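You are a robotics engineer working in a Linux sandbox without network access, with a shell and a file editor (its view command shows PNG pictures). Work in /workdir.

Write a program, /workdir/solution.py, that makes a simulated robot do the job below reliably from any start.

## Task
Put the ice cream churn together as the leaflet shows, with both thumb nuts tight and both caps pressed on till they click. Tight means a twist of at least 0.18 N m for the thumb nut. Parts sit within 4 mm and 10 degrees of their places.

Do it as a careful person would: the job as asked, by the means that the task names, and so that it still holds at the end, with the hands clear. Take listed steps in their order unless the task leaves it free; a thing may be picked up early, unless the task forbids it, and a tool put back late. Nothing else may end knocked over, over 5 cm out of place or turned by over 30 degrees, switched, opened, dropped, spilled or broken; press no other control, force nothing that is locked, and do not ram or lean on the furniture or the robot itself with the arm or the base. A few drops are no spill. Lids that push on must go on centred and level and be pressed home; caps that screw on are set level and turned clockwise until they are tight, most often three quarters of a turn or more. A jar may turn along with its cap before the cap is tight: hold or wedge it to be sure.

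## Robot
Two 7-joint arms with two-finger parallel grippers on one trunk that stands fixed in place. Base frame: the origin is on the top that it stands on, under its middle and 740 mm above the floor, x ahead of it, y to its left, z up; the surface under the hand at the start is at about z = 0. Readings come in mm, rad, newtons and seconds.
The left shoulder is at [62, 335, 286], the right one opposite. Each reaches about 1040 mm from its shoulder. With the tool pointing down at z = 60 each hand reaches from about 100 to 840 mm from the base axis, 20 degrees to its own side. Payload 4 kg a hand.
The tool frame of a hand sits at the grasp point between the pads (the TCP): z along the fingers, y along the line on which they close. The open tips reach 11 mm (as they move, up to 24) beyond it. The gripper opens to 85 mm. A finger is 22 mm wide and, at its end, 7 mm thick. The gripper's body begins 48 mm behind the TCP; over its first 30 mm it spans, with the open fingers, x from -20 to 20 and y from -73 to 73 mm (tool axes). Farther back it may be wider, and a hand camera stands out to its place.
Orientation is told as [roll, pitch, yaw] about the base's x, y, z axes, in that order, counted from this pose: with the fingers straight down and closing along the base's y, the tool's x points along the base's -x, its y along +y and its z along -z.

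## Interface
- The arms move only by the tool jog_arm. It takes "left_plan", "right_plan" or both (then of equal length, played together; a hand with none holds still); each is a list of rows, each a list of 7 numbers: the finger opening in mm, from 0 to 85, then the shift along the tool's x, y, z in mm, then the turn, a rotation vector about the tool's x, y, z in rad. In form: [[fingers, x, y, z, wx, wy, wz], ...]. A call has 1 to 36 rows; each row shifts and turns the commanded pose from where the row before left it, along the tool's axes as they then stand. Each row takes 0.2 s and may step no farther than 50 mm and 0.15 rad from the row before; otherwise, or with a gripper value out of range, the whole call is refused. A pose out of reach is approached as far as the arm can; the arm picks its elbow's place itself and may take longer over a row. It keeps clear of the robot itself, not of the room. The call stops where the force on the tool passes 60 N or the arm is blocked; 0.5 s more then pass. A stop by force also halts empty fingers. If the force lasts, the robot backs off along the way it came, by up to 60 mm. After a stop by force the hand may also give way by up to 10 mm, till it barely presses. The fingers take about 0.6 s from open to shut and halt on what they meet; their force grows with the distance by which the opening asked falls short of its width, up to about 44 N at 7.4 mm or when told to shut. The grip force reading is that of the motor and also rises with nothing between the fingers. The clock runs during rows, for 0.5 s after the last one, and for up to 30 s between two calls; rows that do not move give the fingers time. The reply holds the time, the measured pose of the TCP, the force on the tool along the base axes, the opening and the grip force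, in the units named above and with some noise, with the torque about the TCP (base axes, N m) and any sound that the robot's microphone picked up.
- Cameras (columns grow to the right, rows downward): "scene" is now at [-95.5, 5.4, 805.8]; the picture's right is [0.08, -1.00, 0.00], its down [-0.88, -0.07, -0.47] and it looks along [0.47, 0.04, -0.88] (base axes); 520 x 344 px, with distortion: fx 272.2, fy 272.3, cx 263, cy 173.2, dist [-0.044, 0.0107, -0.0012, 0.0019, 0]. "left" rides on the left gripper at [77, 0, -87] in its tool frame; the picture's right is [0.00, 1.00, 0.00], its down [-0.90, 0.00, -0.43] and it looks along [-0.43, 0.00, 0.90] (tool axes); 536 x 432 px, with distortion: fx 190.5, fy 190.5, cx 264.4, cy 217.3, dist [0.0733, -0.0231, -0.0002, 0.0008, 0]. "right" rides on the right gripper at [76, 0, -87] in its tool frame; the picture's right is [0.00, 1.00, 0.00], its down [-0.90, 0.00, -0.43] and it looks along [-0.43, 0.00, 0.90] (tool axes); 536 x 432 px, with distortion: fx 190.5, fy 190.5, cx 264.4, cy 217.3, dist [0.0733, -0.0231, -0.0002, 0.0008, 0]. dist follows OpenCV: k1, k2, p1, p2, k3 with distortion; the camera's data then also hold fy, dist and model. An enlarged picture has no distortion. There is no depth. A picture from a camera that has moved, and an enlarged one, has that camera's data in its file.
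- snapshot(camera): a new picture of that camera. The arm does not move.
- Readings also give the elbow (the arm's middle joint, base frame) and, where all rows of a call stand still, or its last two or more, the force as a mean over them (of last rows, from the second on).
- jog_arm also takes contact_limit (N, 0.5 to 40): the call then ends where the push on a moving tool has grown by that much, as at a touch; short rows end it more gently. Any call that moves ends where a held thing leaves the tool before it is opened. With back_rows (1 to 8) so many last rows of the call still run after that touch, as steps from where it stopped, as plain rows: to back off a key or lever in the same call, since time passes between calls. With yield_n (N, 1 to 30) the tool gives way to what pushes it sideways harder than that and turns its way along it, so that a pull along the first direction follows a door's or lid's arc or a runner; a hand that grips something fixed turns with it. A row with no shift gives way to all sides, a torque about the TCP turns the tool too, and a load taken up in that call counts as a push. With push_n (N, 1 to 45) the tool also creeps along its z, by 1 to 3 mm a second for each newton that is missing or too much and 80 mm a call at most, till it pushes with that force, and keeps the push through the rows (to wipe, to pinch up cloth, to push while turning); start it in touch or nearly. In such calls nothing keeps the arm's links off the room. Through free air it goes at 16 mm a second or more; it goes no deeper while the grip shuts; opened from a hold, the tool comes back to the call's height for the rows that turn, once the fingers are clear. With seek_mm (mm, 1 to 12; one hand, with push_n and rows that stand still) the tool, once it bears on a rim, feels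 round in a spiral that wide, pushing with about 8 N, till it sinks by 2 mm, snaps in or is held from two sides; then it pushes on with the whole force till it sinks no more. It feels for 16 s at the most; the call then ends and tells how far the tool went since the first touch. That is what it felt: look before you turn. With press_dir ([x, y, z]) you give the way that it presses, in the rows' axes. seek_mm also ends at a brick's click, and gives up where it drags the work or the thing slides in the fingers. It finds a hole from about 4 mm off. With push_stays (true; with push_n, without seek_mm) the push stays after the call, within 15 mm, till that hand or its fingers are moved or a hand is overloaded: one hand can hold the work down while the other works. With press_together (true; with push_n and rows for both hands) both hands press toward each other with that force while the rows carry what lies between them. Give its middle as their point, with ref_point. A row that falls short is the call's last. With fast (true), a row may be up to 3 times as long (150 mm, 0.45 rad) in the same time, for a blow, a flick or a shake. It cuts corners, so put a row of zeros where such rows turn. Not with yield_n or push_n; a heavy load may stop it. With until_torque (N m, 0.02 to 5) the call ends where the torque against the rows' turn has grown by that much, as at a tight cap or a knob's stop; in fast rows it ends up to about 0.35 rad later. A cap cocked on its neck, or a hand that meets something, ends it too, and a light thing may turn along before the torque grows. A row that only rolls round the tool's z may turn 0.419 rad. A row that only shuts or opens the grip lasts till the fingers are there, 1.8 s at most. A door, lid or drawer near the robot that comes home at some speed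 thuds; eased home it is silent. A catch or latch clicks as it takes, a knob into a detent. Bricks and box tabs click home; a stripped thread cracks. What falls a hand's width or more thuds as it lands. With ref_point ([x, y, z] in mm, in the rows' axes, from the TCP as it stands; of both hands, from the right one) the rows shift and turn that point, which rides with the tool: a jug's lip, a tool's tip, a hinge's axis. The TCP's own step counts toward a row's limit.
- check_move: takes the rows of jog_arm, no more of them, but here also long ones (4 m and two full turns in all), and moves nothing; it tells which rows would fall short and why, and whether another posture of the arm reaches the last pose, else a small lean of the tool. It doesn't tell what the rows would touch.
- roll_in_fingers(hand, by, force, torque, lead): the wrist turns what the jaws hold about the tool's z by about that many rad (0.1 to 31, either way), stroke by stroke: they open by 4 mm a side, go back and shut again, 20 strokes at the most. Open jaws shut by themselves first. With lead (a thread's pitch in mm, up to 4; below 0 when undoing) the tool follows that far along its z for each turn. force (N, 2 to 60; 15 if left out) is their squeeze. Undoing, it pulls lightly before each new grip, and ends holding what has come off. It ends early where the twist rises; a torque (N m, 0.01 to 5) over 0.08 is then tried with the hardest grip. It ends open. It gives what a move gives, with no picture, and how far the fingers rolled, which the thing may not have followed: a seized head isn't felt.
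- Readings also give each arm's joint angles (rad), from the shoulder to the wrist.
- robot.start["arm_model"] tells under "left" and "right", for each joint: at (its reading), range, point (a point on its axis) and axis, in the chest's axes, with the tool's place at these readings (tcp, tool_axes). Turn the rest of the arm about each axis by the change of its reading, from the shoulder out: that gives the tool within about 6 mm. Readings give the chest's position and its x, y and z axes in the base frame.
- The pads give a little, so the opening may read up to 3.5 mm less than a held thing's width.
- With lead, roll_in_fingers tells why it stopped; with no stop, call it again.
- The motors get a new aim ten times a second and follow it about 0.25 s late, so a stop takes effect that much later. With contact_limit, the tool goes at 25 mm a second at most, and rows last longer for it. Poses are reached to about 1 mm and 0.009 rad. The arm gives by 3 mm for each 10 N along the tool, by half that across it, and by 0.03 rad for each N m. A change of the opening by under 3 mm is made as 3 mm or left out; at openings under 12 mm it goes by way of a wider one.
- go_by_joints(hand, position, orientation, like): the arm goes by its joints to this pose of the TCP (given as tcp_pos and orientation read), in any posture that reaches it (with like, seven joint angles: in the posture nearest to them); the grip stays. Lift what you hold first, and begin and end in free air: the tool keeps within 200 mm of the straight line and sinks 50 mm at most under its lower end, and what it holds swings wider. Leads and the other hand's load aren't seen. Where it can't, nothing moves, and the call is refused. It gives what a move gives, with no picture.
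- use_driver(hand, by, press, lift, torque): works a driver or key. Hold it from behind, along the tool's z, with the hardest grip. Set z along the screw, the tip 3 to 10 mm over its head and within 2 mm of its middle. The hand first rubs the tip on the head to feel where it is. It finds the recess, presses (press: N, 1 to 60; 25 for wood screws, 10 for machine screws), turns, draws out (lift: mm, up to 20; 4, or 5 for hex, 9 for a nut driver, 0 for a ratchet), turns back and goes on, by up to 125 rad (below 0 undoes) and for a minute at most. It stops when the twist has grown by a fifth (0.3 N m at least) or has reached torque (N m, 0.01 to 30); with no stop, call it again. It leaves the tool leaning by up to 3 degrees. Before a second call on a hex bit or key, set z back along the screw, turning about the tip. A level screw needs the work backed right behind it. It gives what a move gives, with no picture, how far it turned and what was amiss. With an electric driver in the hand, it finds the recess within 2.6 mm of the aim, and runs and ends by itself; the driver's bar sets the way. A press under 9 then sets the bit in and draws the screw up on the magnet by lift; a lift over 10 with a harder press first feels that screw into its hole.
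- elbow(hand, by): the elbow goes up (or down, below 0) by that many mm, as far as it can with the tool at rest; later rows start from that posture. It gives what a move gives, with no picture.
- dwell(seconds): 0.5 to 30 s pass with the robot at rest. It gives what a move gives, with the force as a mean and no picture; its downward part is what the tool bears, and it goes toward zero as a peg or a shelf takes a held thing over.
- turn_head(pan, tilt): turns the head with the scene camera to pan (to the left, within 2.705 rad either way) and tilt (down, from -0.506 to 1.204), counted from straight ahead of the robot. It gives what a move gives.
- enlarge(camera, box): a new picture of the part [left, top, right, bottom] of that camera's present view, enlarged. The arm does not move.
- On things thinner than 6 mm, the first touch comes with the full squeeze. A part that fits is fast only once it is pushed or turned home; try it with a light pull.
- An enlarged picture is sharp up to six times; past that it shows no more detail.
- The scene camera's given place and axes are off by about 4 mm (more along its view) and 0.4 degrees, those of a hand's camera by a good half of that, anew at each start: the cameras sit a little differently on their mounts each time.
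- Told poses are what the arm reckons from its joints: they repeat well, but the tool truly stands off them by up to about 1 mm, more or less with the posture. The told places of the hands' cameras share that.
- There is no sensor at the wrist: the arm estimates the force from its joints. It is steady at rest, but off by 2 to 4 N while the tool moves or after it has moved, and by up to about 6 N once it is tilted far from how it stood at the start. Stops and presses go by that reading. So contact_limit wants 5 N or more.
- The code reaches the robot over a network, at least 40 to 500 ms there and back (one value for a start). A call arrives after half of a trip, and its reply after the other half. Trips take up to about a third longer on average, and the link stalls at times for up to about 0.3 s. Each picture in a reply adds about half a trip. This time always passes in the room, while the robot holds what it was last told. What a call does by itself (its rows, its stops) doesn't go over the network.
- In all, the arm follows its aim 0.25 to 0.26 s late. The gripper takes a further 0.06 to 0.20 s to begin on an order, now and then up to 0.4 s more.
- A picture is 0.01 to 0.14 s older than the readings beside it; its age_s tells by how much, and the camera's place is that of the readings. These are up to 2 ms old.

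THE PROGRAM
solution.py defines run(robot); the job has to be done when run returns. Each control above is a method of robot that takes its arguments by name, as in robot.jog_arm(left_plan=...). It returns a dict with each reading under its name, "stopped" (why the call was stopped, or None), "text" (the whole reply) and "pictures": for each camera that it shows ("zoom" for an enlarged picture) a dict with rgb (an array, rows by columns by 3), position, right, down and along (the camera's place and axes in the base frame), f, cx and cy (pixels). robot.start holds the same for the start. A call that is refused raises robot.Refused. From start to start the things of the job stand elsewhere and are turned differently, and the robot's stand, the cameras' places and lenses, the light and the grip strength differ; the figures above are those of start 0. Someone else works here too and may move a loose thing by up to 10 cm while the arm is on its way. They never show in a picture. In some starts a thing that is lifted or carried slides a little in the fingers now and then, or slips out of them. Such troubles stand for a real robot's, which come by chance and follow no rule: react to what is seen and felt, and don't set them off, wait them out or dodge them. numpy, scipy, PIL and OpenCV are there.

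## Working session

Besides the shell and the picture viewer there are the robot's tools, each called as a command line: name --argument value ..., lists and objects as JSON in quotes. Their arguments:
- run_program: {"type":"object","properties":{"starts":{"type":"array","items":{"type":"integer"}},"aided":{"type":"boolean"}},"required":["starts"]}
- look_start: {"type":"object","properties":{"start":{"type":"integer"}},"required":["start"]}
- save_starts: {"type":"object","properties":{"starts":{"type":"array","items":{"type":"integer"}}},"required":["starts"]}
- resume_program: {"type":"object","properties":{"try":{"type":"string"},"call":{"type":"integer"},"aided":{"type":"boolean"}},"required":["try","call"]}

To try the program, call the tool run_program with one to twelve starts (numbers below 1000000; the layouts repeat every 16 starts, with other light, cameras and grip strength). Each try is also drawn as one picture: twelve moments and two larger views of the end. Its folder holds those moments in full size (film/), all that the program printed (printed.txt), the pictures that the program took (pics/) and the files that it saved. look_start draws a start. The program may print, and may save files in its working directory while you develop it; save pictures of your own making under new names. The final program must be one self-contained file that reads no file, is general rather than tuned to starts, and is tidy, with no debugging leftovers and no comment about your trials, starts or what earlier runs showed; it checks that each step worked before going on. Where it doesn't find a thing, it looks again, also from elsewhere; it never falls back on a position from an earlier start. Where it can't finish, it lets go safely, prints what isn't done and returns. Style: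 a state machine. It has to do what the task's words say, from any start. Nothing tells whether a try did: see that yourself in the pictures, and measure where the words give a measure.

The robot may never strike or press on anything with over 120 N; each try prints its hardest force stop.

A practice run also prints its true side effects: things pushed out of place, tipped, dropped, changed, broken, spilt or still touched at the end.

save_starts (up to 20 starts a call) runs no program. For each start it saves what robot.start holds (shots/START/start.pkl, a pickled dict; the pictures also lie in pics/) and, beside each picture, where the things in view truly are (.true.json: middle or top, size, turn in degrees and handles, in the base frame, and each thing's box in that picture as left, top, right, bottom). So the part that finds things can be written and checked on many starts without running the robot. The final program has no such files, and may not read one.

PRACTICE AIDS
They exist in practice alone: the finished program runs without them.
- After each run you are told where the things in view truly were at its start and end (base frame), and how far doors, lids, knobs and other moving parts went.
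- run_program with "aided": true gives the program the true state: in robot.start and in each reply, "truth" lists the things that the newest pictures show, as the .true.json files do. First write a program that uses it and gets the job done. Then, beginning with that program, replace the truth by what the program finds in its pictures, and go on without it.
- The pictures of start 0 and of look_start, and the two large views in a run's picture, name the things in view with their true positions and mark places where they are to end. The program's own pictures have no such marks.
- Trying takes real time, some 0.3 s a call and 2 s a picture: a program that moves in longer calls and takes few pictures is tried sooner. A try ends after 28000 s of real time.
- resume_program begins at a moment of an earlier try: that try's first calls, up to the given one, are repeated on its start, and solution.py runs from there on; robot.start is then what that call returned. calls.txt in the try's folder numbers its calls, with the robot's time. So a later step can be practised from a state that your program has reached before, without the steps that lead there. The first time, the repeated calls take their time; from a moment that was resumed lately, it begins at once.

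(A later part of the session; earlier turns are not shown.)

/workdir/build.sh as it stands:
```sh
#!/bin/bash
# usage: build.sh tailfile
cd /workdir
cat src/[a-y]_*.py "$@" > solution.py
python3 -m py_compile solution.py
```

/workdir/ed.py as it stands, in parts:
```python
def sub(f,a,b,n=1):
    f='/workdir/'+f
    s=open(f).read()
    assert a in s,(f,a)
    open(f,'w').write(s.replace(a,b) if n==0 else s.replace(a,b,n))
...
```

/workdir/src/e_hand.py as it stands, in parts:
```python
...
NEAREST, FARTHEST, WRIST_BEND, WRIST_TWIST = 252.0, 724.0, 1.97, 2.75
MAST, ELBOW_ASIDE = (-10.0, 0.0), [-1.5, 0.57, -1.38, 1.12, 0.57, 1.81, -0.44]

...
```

```bash
cd /workdir && cat src/g_job.py
```

```text
# ---------------------------------------------------------------------------------- the job

class Step:
    """One part to be fitted.

    It goes onto the point `mouth` of its support and sinks `depth` from there until it rests.
    Its seat is the same after a turn by `period`. `marks` are the points of the support that
    are looked at to find the mouth.
    """

    def __init__(self, kind, support, mouth, depth, period, marks=None):
        self.kind, self.support, self.mouth, self.depth = kind, support, np.array(mouth, float), depth
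        self.period, self.marks = period, np.array(marks or [mouth], float)


STUDS = [(STUD_OFFSET, 0, STUD_TOP), (-STUD_OFFSET, 0, STUD_TOP)]
BLADES = [(BLADE_OFFSET, 0, BLADE_TOP), (-BLADE_OFFSET, 0, BLADE_TOP)]
TANG, PIN = (0, 0, SHAFT_TOP), (PIN_OFFSET, 0, PIN_TOP)
STEPS = [
    Step(CAN, TUB, (0, 0, 33), 33 - TUB_FLOOR, np.pi, STUDS),
    Step(DASHER, CAN, (0, 0, SOCKET_TOP), 23, np.pi),
    Step(SCRAPER, DASHER, BLADES[0], BLADE_TOP - BAR_TOP, np.pi),
    Step(SCRAPER, DASHER, BLADES[1], BLADE_TOP - BAR_TOP, np.pi),
    Step(LID, DASHER, TANG, 71, ROUND),
    Step(BRIDGE, TUB, (0, 0, STUD_TOP), STUD_TOP - EAR_TOP, np.pi, STUDS),
    Step(COLLAR, DASHER, TANG, 34, ROUND),
    Step(NUT, TUB, STUDS[0], 14 - THREAD_LENGTH, ROUND),
    Step(NUT, TUB, STUDS[1], 14 - THREAD_LENGTH, ROUND),
    Step(CRANK, DASHER, TANG, 26, np.pi),
    Step(SHAFT_CAP, DASHER, TANG, 10, ROUND),
    Step(GRIP, CRANK, PIN, PIN_TOP - CRANK_TOP, ROUND),
    Step(GRIP_CAP, CRANK, PIN, 9, ROUND),
]
LEANS = (0.0, 0.2, -0.2, 0.4, -0.4, 0.6, -0.6)
LEAN_EFFORT, GOOD_FIT, MOST_SETBACKS = 10.0, 0.35, 12
RETRY_SHIFTS = [(0, 0, 0), (0, 0, 0)] + [size * heading(k * np.pi / 2 + size) for size in (1.5, 3) for k in range(4)]


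class Plan:
    """One way to take a part, and then either the turn of its seat or a spot to set it down on."""

    def __init__(self, effort, hand, part, hold, grasp, turn=None, spot=None):
        self.effort, self.hand, self.part, self.hold, self.grasp = effort, hand, part, hold, grasp
        self.turn, self.spot = turn, spot


class Job:
    """The state machine. Each state is a method that returns the next one."""

    def __init__(self, robot):
        self.robot, self.hands = robot, {}
        for name in ("left", "right"):
            self.hands[name] = Hand(robot, name, self.hands)
        self.fixtures = [(0, 0, 57, 110), (*MAST, 44, TALL)]
        self.fixtures += [(*hand.shoulder[:2], 56, TALL) for hand in self.hands.values()]
        self.parts, self.ground, self.steps = [], [], list(STEPS)
        self.hand = self.plan = self.missing = None
        self.setbacks = self.tries = self.presses = 0

    def run(self):
        state = self.clear_view
        while state:
            try:
                state = state()
            except (Trouble, self.robot.Refused) as trouble:
                print(f"Setback: {trouble}.")
                self.setbacks += 1
                state = self.recover if self.setbacks <= MOST_SETBACKS else self.give_up

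    # What is known

    @property
    def step(self):
        return self.steps[0]

    def the(self, kind):
        return next(part for part in self.parts if part.kind is kind)

    def discs(self, *left_out):
        held = [hand.load for hand in self.hands.values()]
        return np.concatenate([self.fixtures] + [part.discs() for part in self.parts
                                                 if part not in left_out and part not in held])

    def screens(self, part):
        """The fitted parts that may hide this one."""
        return [(other.kind.shape, other.place) for other in self.parts
                if other is not part and other.fitted and part.fitted]

    def seat(self):
        """Where the part of this step is to come to rest."""
        step, support = self.step, self.the(self.step.support)
        yaw = yaw_of((self.the(TUB) if step.support is CAN else support).place)
        return upright(*(apply(support.place, step.mouth) - UP * step.depth), yaw)

    # Measuring

    def locate(self, hand, part, extent, marks=None):
        """Measure a part that lies within `extent` mm of where it was. Returns whether it is there."""
        kind, screens = part.kind, self.screens(part)
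        if hand.load:
            screens.append((hand.load.kind.shape, hand.load_place()))
        if marks is None:
            views = [hand.close_up(apply(part.place, kind.corners), extent + 4)]
        else:
            views = [hand.close_up(apply(part.place, [mark, mark - 26 * UP]), extent + 16) for mark in marks]
        swing = 0 if kind.period == ROUND else min(0.012 * extent, 0.3)
        place = level_search(kind.shape, views, part.place, extent, swing, screens)
        sway = 0.012 if part.fitted and kind in (DASHER, CRANK) else 1e-4
        spread = (1, 1, 0.1, sway, sway, 1e-4 if kind.period == ROUND else 0.03)
        place, share = settle_on_edges(kind.shape, views, place, spread, screens)
        self.log("locate", part, place, share, views, screens)
        if share >= GOOD_FIT:
            part.place = place
        return share >= GOOD_FIT

    def measure_load(self, hand):
        """Measure how the part lies in the fingers. Returns how far from where it was thought to be.

        The first look, while the part still stands where it was measured, shows how far its
        edges mislead. Later looks are corrected by as much.
        """
        kind, place = hand.load.kind, hand.load_place()
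        view = hand.close_up(apply(place, kind.corners), 8)
        pivot = hand.tool @ pose((0, 0, fingertip(kind.width) - kind.depth / 2))
        spread = np.array([1, 0.3, 1, 0.004, 0.03, 0.02 if kind in (BRIDGE, CRANK) else 0.003])
        seeming = place if hand.misreading is None else place @ hand.misreading
        found, share = settle_on_edges(kind.shape, [view], seeming, spread, pivot=pivot)
        if hand.misreading is None:
            standing, _ = settle_on_edges(kind.shape, [view], place, spread * (1, 1, 0.03, 1, 0.3, 1), pivot=pivot)
            hand.misreading = inverse(standing) @ found
        else:
            slid = slide_search(kind.shape, view, seeming, pivot)
            slid, slid_share = settle_on_edges(kind.shape, [view], slid, spread, pivot=pivot)
            if slid_share > 1.25 * share + 0.03:
                print("  SLID", kind.name, share, slid_share, (slid - seeming)[:3, 3])
                found, share = slid, slid_share
        found = found @ inverse(hand.misreading)
        self.log("held", hand.load, found, share, [view], (), place)
        hand.in_hand = inverse(hand.tool) @ found
        return np.linalg.norm(found[:3, 3] - place[:3, 3])

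    def calibrate(self, hand):
        """Find how the hand's camera truly sits, by viewing the tub's ears from four sides."""
        tub, views, marks = self.the(TUB), [], []
        for twist in np.array([2.2, 0.75, -0.75, -2.2]) * (1 if hand.polar(hand.aim)[3] > 0 else -1):
            station = hand.within_reach(np.r_[hand.polar(tub.place)[:2], 290, twist, 0])
            hand.travel(hand.from_polar(station), self.discs())
            for x in (STUD_OFFSET, -STUD_OFFSET):
                view = hand.close_up(apply(tub.place, [(x, 0, EAR_TOP), (x, 0, STUD_TOP)]), 30)
                place = level_search(TUB.shape, [view], tub.place, 12)
                views.append(view)
                marks.append((view, (x, 0, EAR_TOP), view.project(apply(place, (x, 0, EAR_TOP)))))

        def model(values, view):
            return (tub.place @ upright(values[0], values[1], 0, values[2]),
                    view.camera @ pose(values[3:6], values[6:]))

        def misses(values):
            pixels = [view.pixels(apply(inverse(model(values, view)[1]) @ model(values, view)[0], point)) - pixel
                      for view, point, pixel in marks]
            return np.r_[np.ravel(pixels) / 3, values / spread]

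        spread = np.array([10, 10, 0.05, 3, 3, 3, 0.005, 0.005, 0.005])
        start = least_squares(misses, np.zeros(9), x_scale=spread, loss="soft_l1").x
        values, share = adjust(TUB.shape, views, model, spread, start=start)
        print("calibrated", hand.name, start.round(3), values.round(3), share)
        if share < 0.5:
            self.missing = tub
            raise Trouble("the tub's ears were not seen clearly")
        tub.place = model(values, views[0])[0]
        hand.mount, hand.calibrated = hand.mount @ pose(values[3:6], values[6:]), True

    # Planning

    @staticmethod
    def hover(grasp, kind):
        """The tool's pose over a grasp from which the part is measured."""
        return raised(grasp, max(kind.depth + 38, 85 - kind.tips))

    def easiest_grasp(self, hand, part, place, hold):
        """(effort, grasp) of the easiest turn of a hold on the part at this place."""
        hull, discs = gripper_hull(part.kind.opening), self.discs(part)
        ways = []
        for turned in turns_of(place, part.kind.period):
            grasp = turned @ hold
            missed = sum(other is hand and apart(tool, grasp) < 30 and angle_between(tool, grasp) < 0.5
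                         for other, tool in part.misses)
            ways.append((hand.effort([grasp, self.hover(grasp, part.kind)], hull, discs) + 4 * missed, grasp))
        return min(ways, key=lambda way: way[0])

    def easiest_turn(self, hand, hold):
        """(effort, turn) of the easiest turn of the seat with this hold."""
        step, seat, discs = self.step, self.seat(), self.discs()
        entered = np.hypot(*(discs[:, :2] - seat[:2, 3]).T) < discs[:, 2] - 10
        discs = discs[(discs[:, 3] > seat[2, 3] + step.kind.tips + 3) & ~entered]
        lift, hull = max(step.depth, TUB_RIM - seat[2, 3]) + 40, gripper_hull(step.kind.opening)
        ways = [(hand.effort([seat @ turn @ hold, raised(seat @ turn @ hold, lift)], hull, discs), turn)
                for turn in turns_of(np.eye(4), step.period)]
        return min(ways, key=lambda way: way[0])

    def direct_plan(self, part, place, leans):
        """The easiest way to take the part from a place straight to its seat."""
        best = Plan(np.inf, *[None] * 4)
        for lean in leans:
            if LEAN_EFFORT * abs(lean) > best.effort:
                break
            for hand in self.hands.values():
                for hold in part.kind.holds(lean):
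                    taking, grasp = self.easiest_grasp(hand, part, place, hold)
                    fitting, turn = self.easiest_turn(hand, hold) if taking < np.inf else (np.inf, None)
                    effort = taking + fitting + LEAN_EFFORT * abs(lean) + 0.5 * (hand is not self.hand)
                    if effort < best.effort:
                        best = Plan(effort, hand, part, hold, grasp, turn=turn)
        return best

    def free_spots(self, part):
        """Points among the places where parts were found that have room all round, roomiest first."""
        outline = cv2.convexHull(np.array(self.ground, np.float32))
        low, high = outline.min((0, 1)), outline.max((0, 1))
        points = np.array([(x, y, 0) for x in np.arange(low[0], high[0], 30) for y in np.arange(low[1], high[1], 30)
                           if cv2.pointPolygonTest(outline, (float(x), float(y)), False) >= 0])
        room = level_gaps(points, self.discs(part)).min(1) - np.linalg.norm(part.kind.hull, axis=1).max()
        return points[np.argsort(-room)[:(room > 20).sum()]]

    def relay_plan(self, part):
        """The easiest way to move the part to a spot from which it can go straight to its seat."""
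        spots, best = [], Plan(np.inf, *[None] * 4)
        for point in self.free_spots(part):
            if len(spots) < 16 and all(np.linalg.norm(point - spot[:3, 3]) > 50 for _, spot in spots):
                for yaw in np.arange(0, part.kind.period - 0.01, np.pi / 3):
                    spots.append((self.direct_plan(part, upright(*point, yaw), (0,)).effort, upright(*point, yaw)))
                spots = [spot for spot in spots if spot[0] < np.inf]
        for lean in LEANS:
            for hand in self.hands.values():
                for hold in part.kind.holds(lean):
                    taking, grasp = self.easiest_grasp(hand, part, part.place, hold)
                    for onward, spot in spots:
                        effort = taking + onward + LEAN_EFFORT * abs(lean)
                        if effort < best.effort:
                            setting, tool = self.easiest_grasp(hand, part, spot, hold)
                            if effort + setting < best.effort:
                                best = Plan(effort + setting, hand, part, hold, grasp, spot=tool @ inverse(hold))
        return best

    def over(self, place):
        """The held part's pose above a place from which it can go straight down."""
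        hull = apply(place @ inverse(self.hand.in_hand), self.hand.hull())
        return raised(place, max(self.step.depth + 10, 10 - headroom(hull, self.discs(), 1)))

    def viewpoint(self, hand, base, support, marks):
        """A pose of the tool near the base from which its camera sees the marks past the held part."""
        hull, discs, screens = hand.hull(), self.discs(), self.screens(support)
        facing, options = hand.polar(base)[0] + hand.polar(base)[3], []
        for height in (0, 35, 70):
            for forward in (-80, -60, -40, -20, 0, 30):
                for sideways in (-85, -55, -35, 0, 35, 55, 85):
                    shift = forward * -heading(facing) + sideways * heading(facing + np.pi / 2) + height * UP
                    tool = shifted(base, shift)
                    edges = Edges(support.kind.shape, support.place,
                                  View(hand.lens.picture, tool, hand.gap + 2, hand.mount),
                                  screens + [(hand.load.kind.shape, tool @ hand.in_hand)], margin=3)
                    blur = max(edges.blur_at(support.place, mark, 31) for mark in marks)
                    options.append((blur + np.linalg.norm(shift) / 1000, shift))
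        free = (shifted(base, shift) for _, shift in sorted(options, key=lambda option: option[0])
                if hand.effort([shifted(base, share * shift) for share in (1, 0.7, 0.35)], hull, discs) < 15)
        return next((tool for tool in islice(free, 12) if hand.checked_route(tool, discs, [base])), base)

    def take_over(self, hand):
        """Let this hand work and the other one rest."""
        for other in self.hands.values():
            if other is not hand:
                other.park(self.discs())
        self.hand = hand
        hand.get_ready(self.discs())

    def is_feasible(self, plan):
        """Ask the robot whether the arm gets from the rest of the way to the part and on to its goal."""
        hand, kind = plan.hand, plan.part.kind
        goal = (self.seat() @ plan.turn if plan.spot is None else plan.spot) @ plan.hold
        hover, over = self.hover(plan.grasp, kind), raised(goal, max(TUB_RIM - goal[2, 3], 0) + 60)
        carrying = next(hand.routes(over, self.discs(plan.part), start=hover), None)
        return carrying and hand.checked_route(hover, self.discs(), [plan.grasp] * 3 + carrying + [goal] * 3)

    # States

    def clear_view(self):
        """Take both hands up and aside."""
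        for hand in self.hands.values():
            hand.follow(hand.straight(at_height(hand.aim, hand.rest[2, 3])))
            hand.set_posture(ELBOW_ASIDE)
            hand.parked = True
        return self.survey

    def prepare(self):
        """Measure both hands' cameras while the tub's ears are still bare."""
        for hand in self.hands.values():
            if not hand.calibrated:
                self.take_over(hand)
                self.calibrate(hand)
        return self.choose

    def choose(self):
        """Choose the part, the hand and the hold for the next step."""
        if not self.steps:
            return self.finish
        kind = self.step.kind
        parts = [part for part in self.parts if part.kind is kind and not part.fitted]
        leans = LEANS[:1] if kind in (CAN, SCRAPER, NUT) else LEANS
        plans = [self.direct_plan(part, part.place, leans) for part in parts]
        if kind is not DASHER and min(plan.effort for plan in plans) > 16:
            plans += [self.relay_plan(part) for part in parts]
        self.plan = min(plans, key=lambda plan: plan.effort)
        if self.plan.effort == np.inf:
            print(f"No hand can take the {kind.name}.")
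            return self.give_up
        self.log_plan()
        self.take_over(self.plan.hand)
        return self.approach

    def approach(self):
        """Go over the part and measure where it lies now."""
        hand, part, grasp = self.hand, self.plan.part, self.plan.grasp
        part.misses.append((hand, grasp))
        hand.opening, before = part.kind.opening, part.place
        if not self.is_feasible(self.plan):
            print("The plan is vetoed")
            return self.choose
        hand.travel(self.hover(grasp, part.kind), self.discs())
        if not self.locate(hand, part, 15):
            self.missing = part
            part.misses.pop()
            return self.search
        if apart(before, part.place) > 3 or angle_between(before, part.place) > 0.1:
            part.misses.pop()
            return self.choose
        return self.take

    def take(self):
        """Go down, look once more, close the fingers and lift the part."""
        hand, part, hold, kind = self.hand, self.plan.part, self.plan.hold, self.plan.part.kind
        turn = min(turns_of(np.eye(4), kind.period),
                   key=lambda turn: angle_between(part.place @ turn @ hold, self.plan.grasp))
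        ready = raised(part.place @ turn @ hold, kind.depth + 12)
        if hand.follow(hand.straight(ready, 5), contact_limit=8) or not self.locate(hand, part, 3):
            self.missing = part
            raise Trouble(f"the {kind.name} is no longer where it was")
        grasp = part.place @ turn @ hold
        hand.go_exactly(raised(grasp, kind.depth + 8), (0, 0, 20), 0.5)
        if hand.lower(grasp[2, 3], 4, 7) and hand.tool[2, 3] > grasp[2, 3] + 2.5:
            raise Trouble(f"the fingers met something at the {kind.name}")
        hand.set_fingers(0)
        print("gap", hand.gap, "force", hand.force, "tool", (hand.tool - grasp)[:3, 3])
        hand.load, hand.misreading = part, None
        hand.in_hand = between_pads(inverse(hand.tool) @ part.place @ turn, hold)
        if not hand.grips():
            hand.load, self.missing = None, part
            hand.set_fingers(kind.opening)
            raise Trouble(f"the fingers did not close on the {kind.name}")
        self.measure_load(hand)
        hand.go(raised(hand.aim, 50), 8)
        part.misses.pop()
        return self.carry if self.plan.spot is None else self.set_down

    def set_down(self):
        """Put the held part on the planned spot of the table."""
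        hand, spot = self.hand, self.plan.spot
        hand.travel(raised(spot, 60) @ inverse(hand.in_hand), self.discs())
        self.measure_load(hand)
        hand.go(raised(spot, 20) @ inverse(hand.in_hand), 10)
        hand.lower(hand.tool[2, 3] - hand.load_place()[2, 3] - 4, 2, 7)
        hand.load.place = upright(*hand.load_place()[:2, 3], 0, yaw_of(hand.load_place()))
        hand.let_go()
        return self.choose

    def carry(self):
        """Bring the part near its seat and measure the seat."""
        hand, step = self.hand, self.step
        support = self.the(step.support)
        base = raised(self.over(self.seat() @ self.plan.turn), 10) @ inverse(hand.in_hand)
        hand.travel(self.viewpoint(hand, base, support, step.marks), self.discs())
        if not self.locate(hand, support, 6, None if step.kind in (DASHER, SCRAPER) else step.marks):
            self.missing = support
            raise Trouble(f"the {support.kind.name} is not where it was")
        self.measure_load(hand)
        return self.insert

    def insert(self):
        """Lower the part onto its seat."""
        hand, step, part = self.hand, self.step, self.plan.part
        seat = shifted(self.seat() @ self.plan.turn, RETRY_SHIFTS[self.tries])
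        over, entry = self.over(seat), raised(seat, step.depth + 10)
        hand.go(raised(over, 10) @ inverse(hand.in_hand))
        hand.bring(over)
        if over[2, 3] > entry[2, 3] + 5:
            if hand.lower(hand.tool[2, 3] + entry[2, 3] - over[2, 3] + 4, 5, 8):
                return self.retry
            hand.bring(entry)
        if self.measure_load(hand) > 0.5:
            hand.bring(entry)
        for limit in (6, 11):
            touched = hand.lower(hand.tool[2, 3] + seat[2, 3] - hand.load_place()[2, 3] - 8, 2, limit)
            hand.follow([hand.aim] * 2)
            if hand.lowest() > seat[2, 3] + 3:
                self.measure_load(hand)
            print("  down", bool(touched), "off seat", (hand.load_place() - seat)[:3, 3].round(1), "force", hand.force)
            if seat[2, 3] - 6.5 < hand.lowest() < seat[2, 3] + 3:
                part.place, part.fitted = self.seat() @ self.plan.turn, True
                return self.screw if step.kind is NUT else self.release
        return self.retry

    def retry(self):
        """Lift a part that did not go in, to measure again."""
        print(f"The {self.step.kind.name} did not go in.")
        self.tries += 1
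        self.hand.rise(self.discs())
        return self.carry if self.tries < len(RETRY_SHIFTS) else self.give_up

    def release(self):
        self.hand.let_go()
        return self.press if self.step.kind in (SHAFT_CAP, GRIP_CAP) else self.inspect

    def screw(self):
        """Run the nut down its thread and tighten it."""
        hand, nut = self.hand, self.plan.part
        start, hand.load, rolled = nut.place, None, 0.0
        full = THREAD_LENGTH / THREAD_PITCH * 2 * np.pi

        def roll(by, force, torque):
            nut.place = raised(start, -THREAD_LENGTH * min(rolled / full, 1))
            hand.go(shifted(hand.aim, (nut.place @ self.plan.hold - hand.aim)[:3, 3]))
            return hand.roll(by, force, torque)

        hand.set_fingers(NUT.opening)
        while rolled < 1.3 * full:
            turned, hard = roll(15.0, 20, 0.25)
            rolled += max(turned, 1.0)
            print("  roll", turned, hard)
            if hard:
                break
        for _ in range(2):
            print("  tighten", roll(2.0, 60, 0.33))
        hand.go(raised(hand.aim, NUT.depth + 38), 10)
        return self.inspect

    def press(self):
        """Press the caps with shut fingers, harder each time, until each has been heard to click."""
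        caps = [part for part in self.parts if part.fitted and part.kind in (SHAFT_CAP, GRIP_CAP)]
        if self.hand.caps_home >= len(caps):
            return self.inspect
        if self.presses >= 6:
            return self.give_up
        earlier = len(caps) == 2 and (self.hand.caps_home == 0 or self.presses % 2)
        cap, self.presses = self.the(SHAFT_CAP) if earlier else self.plan.part, self.presses + 1
        top, hull, discs = apply(cap.place, UP * cap.kind.height), gripper_hull(0), self.discs()
        slant = pose(top, 0.07 * (cap.kind is GRIP_CAP) * self.the(CRANK).place[:3, 1])
        ways = [(hand.effort([raised(tool, 10), raised(tool, 40)], hull, discs) + 3 * (hand is not self.hand)
                 + 0.2 * angle_between(tool, hand.aim), hand, tool) for hand in self.hands.values()
                for tool in (slant @ tool_pose(UP * fingertip(0), k * ROUND) for k in range(24))]
        _, hand, tool = min(ways, key=lambda way: way[0])
        self.take_over(hand)
        hand.opening, before = 0.0, hand.caps_home
        hand.travel(raised(tool, 40), discs)
        for force in (14, 24, 34, 45, 45):
            if hand.caps_home <= before:
                hand.go_exactly(raised(tool, 6), (0, 0, 20), 0.5)
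                hand.lower(tool[2, 3] - 8, 2, 6)
                hand.follow([hand.aim] * 10, push_n=force, push_stays=True)
                print("  press", cap.kind.name, force, hand.force, (hand.tool - tool)[:3, 3], hand.caps_home)
                hand.aim = hand.tool.copy()
                hand.go(raised(tool, 10), 2)
        hand.go(raised(tool, 40))
        return self.press

    def inspect(self):
        """See that the part sits where it should."""
        hand, part = self.hand, self.plan.part
        hand.set_fingers(max(hand.opening, 30))
        view, screens = hand.close_up(apply(part.place, part.kind.corners), 10), self.screens(part)
        place = level_search(part.kind.shape, [view], part.place, 3, 0, screens)
        place, share = settle_on_edges(part.kind.shape, [view], place, (0.7, 0.7, 1.5, 0.015, 0.015, 0.01), screens)
        self.log("seated", part, place, share, [view], screens)
        self.steps.pop(0)
        self.tries = self.presses = 0
        return self.choose

    def recover(self):
        """Get clear after a setback and work out how to go on."""
        hand = self.hand
        if hand is None:
            return self.survey
        if hand.load and not hand.grips():
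            self.missing, hand.load.place, hand.load = hand.load, hand.load_place(), None
        hand.rise(self.discs())
        if self.missing:
            return self.search
        if hand.load:
            hand.get_ready(self.discs())
            return self.carry if self.plan.spot is None else self.set_down
        return self.prepare

    def give_up(self):
        """Put down what is held and say what is not done."""
        print("Not done: " + ", ".join(step.kind.name for step in self.steps) + ".")
        self.steps = []

    def finish(self):
        for hand in self.hands.values():
            hand.park(self.discs())
        print("The churn is put together.")
```

```bash
cd /workdir && cat tail_dev.py dev.py ed.py plan_test.py mont.py mkbase.sh
```

```text
import pickle, re, builtins
LOG=open('log.txt','w')
def print(*a):
    builtins.print(*a,file=LOG,flush=True)
    if str(a[0]).startswith(('TROUBLE','DONE','Not','Setback','The ','No ','  SLID')): builtins.print(*a)
np.set_printoptions(precision=2, suppress=True, linewidth=200)
NAMES={'churn tub':TUB,'cream can':CAN,'dasher shaft':DASHER,'wooden scraper':SCRAPER,'can lid':LID,'bridge bar':BRIDGE,'bearing collar':COLLAR,'thumb nut':NUT,'crank arm':CRANK,'shaft cap':SHAFT_CAP,'crank grip':GRIP,'grip cap':GRIP_CAP}
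def brief(text):
    return ' | '.join(l for l in text.split('\n') if not re.match(r'(left_|right_|clock|chest|head pan|(left|right) joints allow)',l))
def true_place(t):
    p=upright(*t['centre'][:2],t['foot_top_z'][0],np.radians(t['yaw']))
    return p@upright(-31.5,0) if t['name']=='crank arm' else p
def add_truth(job,truth):
    for t in truth:
        if t['name'] in NAMES:
            if not any(p.kind is NAMES[t['name']] and apart(p.place,true_place(t))<20 for p in job.parts):
                job.parts.append(Part(NAMES[t['name']],true_place(t))); job.ground.append(t['centre'][:2])
        elif not getattr(job,'leaf',0):
            job.leaf=1
            job.fixtures+=leaflet_discs(upright(*t['centre'][:2],0,np.radians(t['yaw'])))
def add_rack(job):
    job.fixtures+=rack_discs(job.the(DASHER).place[:3,3],(job.the(SCRAPER).place-job.the(DASHER).place)[:3,3])
    job.the(TUB).fitted=True
class Dev(Job):
    n=0
    records=[]
    def survey(self):
        add_truth(self,self.robot.start['truth'])
        for pan in (0,0.6,-0.6):
            self.robot.turn_head(pan=pan,tilt=1.1); self.robot.snapshot(camera='scene'); add_truth(self,self.robot.truth)
        self.robot.turn_head(pan=0,tilt=1.1)
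        for h in self.hands.values():
            h.snapshot(); add_truth(self,self.robot.truth)
        add_rack(self)
        if len(self.parts)<14:
            h=self.hands['left']; self.take_over(h)
            for st in ((1.2,330,420,2.5,0),(0.5,330,420,2.5,0),(-0.5,330,420,2.5,0)):
                h.travel(h.from_polar(st),self.discs()); h.snapshot(); add_truth(self,self.robot.truth)
        print('parts',len(self.parts),'leaflet',getattr(self,'leaf',0))
        return self.prepare
    def search(self):
        part,hand=self.missing,self.hand
        self.robot.dwell(seconds=1.5)
        name=[k for k,v in NAMES.items() if v is part.kind][0]
        for attempt in range(3):
            if attempt==1: hand.park(self.discs())
            self.robot.snapshot(camera=hand.name if attempt!=1 else 'scene')
            ts=[t for t in self.robot.truth if t['name']==name and not any(p is not part and p.kind is part.kind and apart(p.place,true_place(t))<10 for p in self.parts)]
            if ts: break
        print('Note: search',name,'last at',part.place[:3,3].round(),'->',[(t['centre'],t['yaw'],t['tilt'],t['foot_top_z']) for t in ts],'tub',self.the(TUB).place[:2,3].round(),'call',self.robot.calls)
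        self.missing=None
        if ts and ts[0]['tilt']<8 and not hand.load:
            part.place=true_place(ts[0])
            if apart(part.place,self.seat())<4 and abs(part.place[2,3]-self.seat()[2,3])<4:
                part.fitted=True
                self.steps.pop(0)
                return self.choose
            if part.place[2,3]<25: return self.prepare
        if not part.fitted and part.kind in (COLLAR,SCRAPER,LID,SHAFT_CAP,GRIP_CAP,NUT):
            print('Note: skipped',name)
            part.fitted=True; part.place=self.seat(); self.steps.pop(0)
            if part.kind is COLLAR: self.steps=[s for s in self.steps if s.kind is NUT]
            return self.choose
        return self.give_up
    def log_plan(self):
        p=self.plan
        print('PLAN',p.part.kind.name,p.hand.name,'effort %.1f'%p.effort,'polar',p.hand.polar(p.grasp),'spot',None if p.spot is None else p.spot[:2,3],'call',self.robot.calls,'t',self.robot.clock)
    def log(self,what,part,place,share,views,screens,before=None):
        before=part.place if before is None else before
        d=inverse(before)@place
        print(f'[{self.n}]',what,part.kind.name,round(float(share),2),'at',place[:3,3].round(1),round(np.degrees(yaw_of(place)),1),'moved',d[:3,3].round(1),np.degrees(turn_of(d)).round(1),self.truth_of(part,place))
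        for v in views:
            im=v.rgb[:,:,::-1].copy()
            for u,w in Edges(part.kind.shape,place,v,screens).pixels: cv2.circle(im,(int(u*16),int(w*16)),10,(0,255,0),-1,cv2.LINE_AA,4)
            cv2.putText(im,f'{self.n} {what} {share:.2f}',(4,16),0,.55,(0,255,255),2)
            cv2.imwrite(f'fit{self.n:03d}'+'b'*views.index(v)+'.jpg',im)
            self.records.append((self.n,what,part.kind.name,place,share,{k:x for k,x in v.__dict__.items() if k not in('blurred','picture')}))
        self.n+=1
    def truth_of(self,part,place):
        name=[k for k,v in NAMES.items() if v is part.kind][0]
        ts=[t for t in self.robot.truth if t['name']==name]
        if not ts: return ''
        t=min(ts,key=lambda t:apart(true_place(t),place))
        c=apply(place,(31.5 if part.kind is CRANK else 0,0,t['size'][2]/2))
        return f"| true-mine {np.round(t['centre']-c,1)} yaw {t['yaw']} tilt {t['tilt']} z {t['foot_top_z']}"
    def log_now(self):
        self.robot.snapshot(camera=self.hand.name)
        p=self.hand.tool@self.hand.in_hand if self.hand.load else self.part.place
        print('    now',self.part.kind.name,p[:3,3],self.truth_of(self.part,p),'call',self.robot.calls)
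class Proxy:
    def __init__(self,robot):
        self.robot,self.start,self.Refused,self.calls=robot,robot.start,robot.Refused,0
        self.truth=robot.start.get('truth',[]); self.clock=0
    def __getattr__(self,name):
        def f(**k):
            self.calls+=1
            r=getattr(self.robot,name)(**k)
            if r.get('pictures') and 'truth' in r: self.truth=r['truth']
            b=brief(r['text']); self.clock=r.get('clock',self.clock)
            if name=='check_move' and 'every row' not in b: print('    ?',b[:250])
            if name=='jog_arm' and len(k.get('left_plan',k.get('right_plan')))>14:
                n='left' if 'left_plan' in k else 'right'; q=np.array(r[n+'_joint angles'])
                if abs(q[2])>0.9: print('    posture',self.calls,n,q)
            if name in ('jog_arm','elbow','go_by_joints','roll_in_fingers') and b and 'changed by as much' not in b: print('    *',self.calls,b[:300])
            return r
        return f
def run(robot):
    job=Dev(Proxy(robot))
    try: job.run()
    except Trouble as e: print('TROUBLE',e)
    finally: pickle.dump(job.records,open('records.pkl','wb'))
import json,glob,os,pickle
import numpy as np, cv2
src=''.join(open(f).read() for f in sorted(glob.glob('/workdir/src/[a-y]_*.py')))
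exec(src)
def loadpic(f):
    f=f[:-4] if f.endswith('.png') else f
    p=json.load(open(f+'.json'))
    p={k:(np.array(v) if isinstance(v,list) else v) for k,v in p.items()}
    p['rgb']=cv2.imread(f+'.png')[:,:,::-1].copy()
    return p
def draw(shape,place,view,screens=(),k=1,im=None,col=(0,255,0)):
    if im is None: im=cv2.resize(view.rgb[:,:,::-1],None,fx=k,fy=k,interpolation=cv2.INTER_CUBIC)
    e=Edges(shape,place,view,screens)
    for u,v in e.pixels: cv2.circle(im,(int(((u+.5)*k-.5)*16),int(((v+.5)*k-.5)*16)),12,col,-1,cv2.LINE_AA,4)
    return im
from meas import sheet
np.set_printoptions(precision=3,suppress=True,linewidth=160)
def things(s):
    out=[]
    for c in ('scene','left','right'):
        for t in json.load(open(f'/workdir/shots/{s}/pics/000_{c}.true.json'))['things']:
            if not any(o['name']==t['name'] and o['centre']==t['centre'] for o in out): out.append(t)
    return out
def start_of(s): return pickle.load(open(f'/workdir/shots/{s}/start.pkl','rb'))
def sub(f,a,b,n=1):
    f='/workdir/'+f
    s=open(f).read()
    assert a in s,(f,a)
    open(f,'w').write(s.replace(a,b) if n==0 else s.replace(a,b,n))
def between(f,a,b,new):
    f='/workdir/'+f
    s=open(f).read(); i=s.index(a); j=s.index(b,i+1) if b else len(s)
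    open(f,'w').write(s[:i]+new+s[j:])
from dev import *
import sys,time
exec(open('tail_dev.py').read().split('class Dev')[0].replace('def print','def print_'))
class R:
    def __init__(s,k): s.start=start_of(k)
def setup(k):
    job=Job(R(k)); add_truth(job,things(k)); add_rack(job)
    job.log_plan=lambda:0; job.take_over=lambda h:setattr(job,'hand',h)
    return job
if __name__=='__main__':
  for k in map(int,sys.argv[1:]) if sys.argv[1:] else range(16):
    job=setup(k); out=[]; t0=time.time()
    while job.steps:
        if not [p for p in job.parts if p.kind is job.step.kind and not p.fitted]: out.append(job.step.kind.name+':unseen'); job.steps.pop(0); continue
        st=job.choose(); p=job.plan
        if st.__name__=='give_up': out.append(job.step.kind.name+' NONE'); job.steps.pop(0); continue
        lean=p.hand.polar(p.grasp)[4]
        out.append(f"{p.part.kind.name[:7]}:{p.hand.name[0]}{p.effort:.0f}"+(f" lean{lean:.1f}" if abs(lean)>.01 else ''))
        if p.spot is not None: out[-1]+=f' RELAY{p.spot[:2,3].round()}'; p.part.place=p.spot; continue
        p.part.place,p.part.fitted=job.seat()@p.turn,True; job.steps.pop(0)
    print(k,' | '.join(out),round(time.time()-t0,1))
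import sys,glob
from PIL import Image, ImageDraw
out=sys.argv[1]; cols=int(sys.argv[2]); files=sys.argv[3:]
ims=[Image.open(f).convert('RGB') for f in files]
w=max(i.width for i in ims); h=max(i.height for i in ims)
rows=(len(ims)+cols-1)//cols
W=Image.new('RGB',(w*cols,h*rows))
d=ImageDraw.Draw(W)
for k,i in enumerate(ims):
    W.paste(i,(w*(k%cols),h*(k//cols))); d.text((w*(k%cols)+2,h*(k//cols)+2),files[k].split('/')[-1][:-4],fill=(255,255,0))
W.save(out)
python3 -c "
s=open('/workdir/tail_dev.py').read(); open('/workdir/tail_base.py','w').write(s[:s.index('def run(robot):')])"
```

```bash
cd /workdir && python3 - <<'E'
from ed import *
sub('src/e_hand.py','[-1.5, 0.57, -1.38, 1.12, 0.57, 1.81, -0.44]','[-1.4, 0.59, -1.32, 1.12, 0.58, 1.82, -0.47]')
E
./build.sh tail_dev.py
```

```text
(no output)
```

run_program --starts '[19,21,22,24,17,18]' --aided true

```text
start 19: the program ran to its end; ended at 1554 s after 612 calls; force stops 0; side effects: none; picture: runs/030_start19/film.png
truly, at the start (base frame, mm): churn tub middle [241.0, 134.0, 81.0], turned -52.0 degrees; cream can middle [390.0, -98.0, 53.0], turned -22.0 degrees; dasher shaft middle [81.0, -152.0, 83.0], turned 45.0 degrees; can lid middle [297.0, -201.0, 13.0], turned -50.0 degrees; wooden scraper middle [198.0, -269.0, 51.0], turned 45.0 degrees; wooden scraper middle [156.0, -226.0, 51.0], turned 45.0 degrees; bridge bar middle [555.0, 436.0, 5.0], turned 41.0 degrees; bearing collar middle [491.0, 69.0, 4.0], turned 101.0 degrees; crank arm middle [548.0, 228.0, 37.0], turned -164.0 degrees; crank grip middle [577.0, 367.0, 25.0], turned -104.0 degrees; thumb nut middle [475.0, 164.0, 8.0], turned -171.0 degrees; thumb nut middle [668.0, 156.0, 8.0], turned -114.0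 degrees; shaft cap middle [380.0, 49.0, 9.0], turned -81.0 degrees; grip cap middle [298.0, 259.0, 8.0], turned -68.0 degrees; leaflet middle [417.0, 507.0, 133.0], turned 43.0 degrees
truly, at the end (base frame, mm): churn tub middle [241.0, 135.0, 81.0], turned -51.0 degrees; cream can middle [241.0, 135.0, 65.0], turned 55.0 degrees; can lid middle [241.0, 134.0, 124.0], turned -7.0 degrees; bridge bar middle [241.0, 134.0, 143.0], turned -51.0 degrees; crank arm middle [218.0, 159.0, 192.0], turned 134.0 degrees; crank grip middle [195.0, 184.0, 194.0], turned -151.0 degrees; thumb nut middle [179.0, 212.0, 156.0], turned -142.0 degrees; thumb nut middle [303.0, 57.0, 156.0], turned -177.0 degrees; shaft cap middle [423.0, 13.0, 11.0], turned -130.0 degrees; grip cap middle [194.0, 185.0, 229.0], turned -153.0 degrees; leaflet middle [417.0, 507.0, 133.0], turned 43.0 degrees
  SLID crank arm 0.26041132 0.85325164 [ 4.54 -6.54 -0.67]
Setback: the shaft cap slipped out of the left hand.
Note: search shaft cap last at [381.  49.  44.] -> [([423.0, 13.0, 11.0], -130.0, 90, [-4.0, 27.0])] tub [242. 133.] call 406
Note: skipped shaft cap
Not done: grip cap.

start 21: the program ran to its end; ended at 553 s after 405 calls; force stops 0; side effects: ic scraper0 is still touched; picture: runs/030_start21/film.png
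truly, at the start (base frame, mm): churn tub middle [222.0, 106.0, 81.0], turned -23.0 degrees; cream can middle [177.0, -118.0, 53.0], turned 167.0 degrees; dasher shaft middle [165.0, -250.0, 83.0], turned 90.0 degrees; can lid middle [331.0, -107.0, 13.0], turned -119.0 degrees; wooden scraper middle [330.0, -250.0, 51.0], turned 90.0 degrees; wooden scraper middle [270.0, -250.0, 51.0], turned 90.0 degrees; bridge bar middle [174.0, 429.0, 5.0], turned 98.0 degrees; bearing collar middle [310.0, 327.0, 4.0], turned -149.0 degrees; crank arm middle [393.0, 36.0, 37.0], turned -85.0 degrees; crank grip middle [394.0, 457.0, 25.0], turned 35.0 degrees; thumb nut middle [259.0, 558.0, 8.0], turned 103.0 degrees; thumb nut middle [396.0, 253.0, 8.0], turned 87.0 degrees; shaft cap middle [299.0, 447.0, 9.0], turned -135.0 degrees; grip cap middle [227.0, 269.0, 8.0], turned -95.0 degrees
truly, at the end (base frame, mm): churn tub middle [218.0, 104.0, 81.0], turned -24.0 degrees; cream can middle [218.0, 103.0, 65.0], turned -115.0 degrees; dasher shaft middle [218.0, 103.0, 99.0], turned 157.0 degrees; can lid middle [331.0, -107.0, 13.0], turned -119.0 degrees; wooden scraper middle [175.0, 123.0, 157.0], turned -21.0 degrees; wooden scraper middle [247.0, 90.0, 78.0], turned 157.0 degrees; bridge bar middle [174.0, 429.0, 5.0], turned 98.0 degrees; bearing collar middle [310.0, 327.0, 4.0], turned -149.0 degrees; crank arm middle [393.0, 36.0, 37.0], turned -85.0 degrees; crank grip middle [394.0, 457.0, 25.0], turned 35.0 degrees; thumb nut middle [396.0, 253.0, 8.0], turned 87.0 degrees; shaft cap middle [299.0, 447.0, 9.0], turned -135.0 degrees; grip cap middle [227.0, 269.0, 8.0], turned -95.0 degrees; leaflet middle [-95.0, 424.0, 133.0], turned 90.0 degrees
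ote: search dasher shaft last at [ 165. -250.    0.] -> [([165.0, -250.0, 83.0], 90.0, 0, [0.0, 167.0])] tub [221. 106.] call 106
Note: search dasher shaft last at [ 165. -250.    0.] -> [([165.0, -250.0, 83.0], 90.0, 0, [0.0, 167.0])] tub [221. 106.] call 112
Note: search dasher shaft last at [ 165. -250.    0.] -> [([165.0, -250.0, 83.0], 90.0, 0, [0.0, 167.0])] tub [221. 106.] call 118
Note: search dasher shaft last at [ 165. -250.    0.] -> [([165.0, -250.0, 83.0], 90.0, 0, [0.0, 167.0])] tub [221. 106.] call 124
Note: search dasher shaft last at [ 165. -250.    0.] -> [([165.0, -250.0, 83.0], 90.0, 0, [0.0, 167.0])] tub [221. 106.] call 130
Note: search dasher shaft last at [ 165. -250.    0.] -> [([165.0, -250.0, 83.0], 90.0, 0, [0.0, 167.0])] tub [221. 106.] call 136
Note: search dasher shaft last at [ 165. -250.    0.] -> [([165.0, -250.0, 83.0], 90.0, 0, [0.0, 167.0])] tub [221. 106.] call 142
Note: search dasher shaft last at [ 165. -250.    0.] -> [([165.0, -250.0, 83.0], 90.0, 0, [0.0, 167.0])] tub [221. 106.] call 148
Note: search dasher shaft last at [ 165. -250.    0.] -> [([165.0, -250.0, 83.0], 90.0, 0, [0.0, 167.0])] tub [221. 106.] call 154
Note: search dasher shaft last at [ 165. -250.    0.] -> [([165.0, -250.0, 83.0], 90.0, 0, [0.0, 167.0])] tub [221. 106.] call 160
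Note: search dasher shaft last at [ 165. -250.    0.] -> [([165.0, -250.0, 83.0], 90.0, 0, [0.0, 167.0])] tub [221. 106.] call 166
Note: search dasher shaft last at [ 165. -250.    0.] -> [([165.0, -250.0, 83.0], 90.0, 0, [0.0, 167.0])] tub [221. 106.] call 172
Note: search dasher shaft last at [ 165. -250.    0.] -> [([165.0, -250.0, 83.0], 90.0, 0, [0.0, 167.0])] tub [221. 106.] call 178
Note: search dasher shaft last at [ 165. -250.    0.] -> [([165.0, -250.0, 83.0], 90.0, 0, [0.0, 167.0])] tub [221. 106.] call 184
  SLID scraper 0.27729633 0.54910386 [-11.17   4.59   8.71]
  SLID scraper 0.17871097 0.29698583 [ 26.9  -11.05  12.56]
The scraper did not go in.
  SLID scraper 0.15750308 0.41601336 [-6.85  2.95  4.36]
The scraper did not go in.
The scraper did not go in.
The scraper did not go in.
The scraper did not go in.
The scraper did not go in.
The scraper did not go in.
  SLID scraper 0.31600538 0.44312796 [ 2.39 -0.81  7.8 ]
  SLID scraper 0.17587793 0.29398394 [-3.92  1.88  9.01]
The scraper did not go in.
The scraper did not go in.
The scraper did not go in.
Not done: scraper, lid, bridge, collar, thumb nut, thumb nut, crank arm, shaft cap, crank grip, grip cap.

start 22: the program ran to its end; ended at 1550 s after 502 calls; force stops 0; side effects: none; picture: runs/030_start22/film.png
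truly, at the start (base frame, mm): churn tub middle [150.0, 134.0, 81.0], turned 93.0 degrees; cream can middle [-50.0, 134.0, 53.0], turned 9.0 degrees; dasher shaft middle [115.0, -200.0, 83.0], turned 90.0 degrees; can lid middle [333.0, 85.0, 13.0], turned -110.0 degrees; wooden scraper middle [280.0, -200.0, 51.0], turned 90.0 degrees; wooden scraper middle [220.0, -200.0, 51.0], turned 90.0 degrees; bridge bar middle [83.0, 571.0, 5.0], turned 86.0 degrees; bearing collar middle [206.0, 392.0, 4.0], turned -129.0 degrees; crank arm middle [322.0, 609.0, 37.0], turned 165.0 degrees; crank grip middle [270.0, 291.0, 25.0], turned -132.0 degrees; thumb nut middle [368.0, 403.0, 8.0], turned 178.0 degrees; thumb nut middle [178.0, 464.0, 8.0], turned 71.0 degrees; shaft cap middle [237.0, 561.0, 9.0], turned -170.0 degrees; grip cap middle [221.0, 470.0, 8.0], turned -96.0 degrees
truly, at the end (base frame, mm): churn tub middle [150.0, 135.0, 81.0], turned 93.0 degrees; cream can middle [150.0, 136.0, 65.0], turned 154.0 degrees; dasher shaft middle [150.0, 136.0, 99.0], turned 91.0 degrees; can lid middle [150.0, 136.0, 124.0], turned -59.0 degrees; wooden scraper middle [186.0, 17.0, 6.0], turned -73.0 degrees; bridge bar middle [151.0, 135.0, 143.0], turned -88.0 degrees; bearing collar middle [150.0, 136.0, 152.0], turned -165.0 degrees; crank arm middle [287.0, 225.0, 12.0], turned -48.0 degrees; crank grip middle [270.0, 291.0, 25.0], turned -132.0 degrees; thumb nut middle [146.0, 234.0, 156.0], turned 44.0 degrees; thumb nut middle [155.0, 36.0, 156.0], turned -39.0 degrees; shaft cap middle [237.0, 561.0, 9.0], turned -170.0 degrees; grip cap middle [221.0, 470.0, 8.0], turned -96.0 degrees
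The plan is vetoed
Setback: the cream can slipped out of the left hand.
Note: search cream can last at [-46. 136. 212.] -> [([-68.0, 135.0, 53.0], -24.0, 0, [0.0, 106.0])] tub [151. 135.] call 81
  SLID cream can 0.26539192 0.7122234 [ 0.6  0.9 -3.2]
The dasher did not go in.
  SLID dasher 0.42245406 0.83322114 [  1.71 -39.19   3.56]
Setback: the scraper slipped out of the right hand.
Note: search wooden scraper last at [227.  33. 211.] -> [([186.0, 17.0, 6.0], -73.0, 90, [0.0, 12.0])] tub [151. 135.] call 191
Note: skipped wooden scraper
The plan is vetoed
  SLID thumb nut 0.20734444 0.6467331 [-1.51 -0.13  0.27]
Setback: the crank arm slipped out of the left hand.
Note: search crank arm last at [266. 208. 212.] -> [([287.0, 225.0, 12.0], -48.0, 90, [-3.0, 27.0])] tub [150. 135.] call 502
Not done: crank arm, shaft cap, crank grip, grip cap.

start 24: the program ran to its end; ended at 1263 s after 434 calls; force stops 0; side effects: none; picture: runs/030_start24/film.png
truly, at the start (base frame, mm): churn tub middle [209.0, -209.0, 81.0], turned -90.0 degrees; cream can middle [331.0, 11.0, 53.0], turned -178.0 degrees; dasher shaft middle [235.0, 150.0, 83.0], turned -90.0 degrees; can lid middle [143.0, 20.0, 13.0], turned 92.0 degrees; wooden scraper middle [70.0, 150.0, 51.0], turned -90.0 degrees; wooden scraper middle [130.0, 150.0, 51.0], turned -90.0 degrees; bridge bar middle [238.0, -477.0, 5.0], turned -96.0 degrees; bearing collar middle [131.0, -707.0, 4.0], turned -178.0 degrees; crank arm middle [60.0, -146.0, 37.0], turned 50.0 degrees; crank grip middle [301.0, -665.0, 25.0], turned 67.0 degrees; thumb nut middle [377.0, -172.0, 8.0], turned 63.0 degrees; thumb nut middle [99.0, -595.0, 8.0], turned -14.0 degrees; shaft cap middle [90.0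, -547.0, 9.0], turned 124.0 degrees; grip cap middle [171.0, -533.0, 8.0], turned 124.0 degrees
truly, at the end (base frame, mm): churn tub middle [209.0, -209.0, 81.0], turned -89.0 degrees; cream can middle [209.0, -208.0, 65.0], turned 152.0 degrees; dasher shaft middle [209.0, -208.0, 99.0], turned -89.0 degrees; can lid middle [210.0, -208.0, 124.0], turned 47.0 degrees; bridge bar middle [209.0, -209.0, 143.0], turned 90.0 degrees; bearing collar middle [219.0, -442.0, 4.0], turned -58.0 degrees; crank arm middle [60.0, -146.0, 37.0], turned 50.0 degrees; crank grip middle [301.0, -665.0, 25.0], turned 67.0 degrees; thumb nut middle [210.0, -308.0, 156.0], turned 16.0 degrees; thumb nut middle [208.0, -110.0, 156.0], turned 125.0 degrees; shaft cap middle [90.0, -547.0, 9.0], turned 124.0 degrees; grip cap middle [171.0, -533.0, 8.0], turned 124.0 degrees; leaflet middle [487.0, -463.0, 133.0], turned -99.0 degrees
  SLID cream can 0.50078905 0.7748229 [ 0.86  0.17 -1.3 ]
Setback: the collar slipped out of the right hand.
Note: search bearing collar last at [ 307. -421.  210.] -> [([219.0, -442.0, 4.0], -58.0, 180, [0.0, 8.0])] tub [ 209. -209.] call 330
Note: skipped bearing collar
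Setback: the thumb nut slipped out of the left hand.
Note: search thumb nut last at [ 377. -172.  197.] -> [([336.0, -5.0, 8.0], 65.0, 0, [0.0, 16.0])] tub [ 209. -209.] call 353
The churn is put together.

start 17: the program ran to its end; ended at 1342 s after 591 calls; force stops 0; side effects: none; picture: runs/030_start17/film.png
truly, at the start (base frame, mm): churn tub middle [359.0, 17.0, 81.0], turned -59.0 degrees; cream can middle [151.0, -57.0, 53.0], turned -47.0 degrees; dasher shaft middle [81.0, -152.0, 83.0], turned 45.0 degrees; can lid middle [285.0, -215.0, 13.0], turned 150.0 degrees; wooden scraper middle [198.0, -269.0, 51.0], turned 45.0 degrees; wooden scraper middle [156.0, -226.0, 51.0], turned 45.0 degrees; bridge bar middle [539.0, 269.0, 5.0], turned 114.0 degrees; bearing collar middle [696.0, 220.0, 4.0], turned -133.0 degrees; crank arm middle [192.0, 222.0, 37.0], turned 162.0 degrees; crank grip middle [658.0, 115.0, 25.0], turned -177.0 degrees; thumb nut middle [288.0, 204.0, 8.0], turned 49.0 degrees; thumb nut middle [625.0, 323.0, 8.0], turned -27.0 degrees; shaft cap middle [682.0, 284.0, 9.0], turned 6.0 degrees; grip cap middle [488.0, 167.0, 8.0], turned 49.0 degrees; leaflet middle [390.0, 488.0, 133.0], turned 48.0 degrees
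truly, at the end (base frame, mm): churn tub middle [360.0, 16.0, 81.0], turned -59.0 degrees; cream can middle [359.0, 17.0, 65.0], turned 62.0 degrees; can lid middle [359.0, 16.0, 124.0], turned -134.0 degrees; bridge bar middle [360.0, 15.0, 143.0], turned 121.0 degrees; bearing collar middle [359.0, 16.0, 152.0], turned -119.0 degrees; crank arm middle [375.0, -12.0, 192.0], turned -60.0 degrees; crank grip middle [393.0, -43.0, 194.0], turned 166.0 degrees; thumb nut middle [309.0, 101.0, 156.0], turned 57.0 degrees; thumb nut middle [411.0, -69.0, 156.0], turned -81.0 degrees; shaft cap middle [359.0, 16.0, 181.0], turned -31.0 degrees; grip cap middle [393.0, -44.0, 227.0], turned 1.0 degrees; leaflet middle [390.0, 488.0, 133.0], turned 48.0 degrees
  SLID scraper 0.38577637 0.564973 [-3.31  5.75 -6.95]
The scraper did not go in.
  SLID scraper 0.4613873 0.6865498 [ 2.21 -4.2   3.83]
The scraper did not go in.
The scraper did not go in.
Setback: the collar is no longer where it was.
Note: search bearing collar last at [696. 219.   0.] -> [([636.0, 173.0, 4.0], -130.0, 0, [0.0, 8.0])] tub [359.  15.] call 330
Setback: the crank arm slipped out of the right hand.
Note: search crank arm last at [222. 211. 225.] -> [([357.0, 187.0, 37.0], 170.0, 0, [0.0, 74.0])] tub [360.  16.] call 455
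  SLID shaft cap 0.15219083 0.54698783 [-0.19  0.13  3.1 ]
The churn is put together.

start 18: the simulator could not run this start; take another
```

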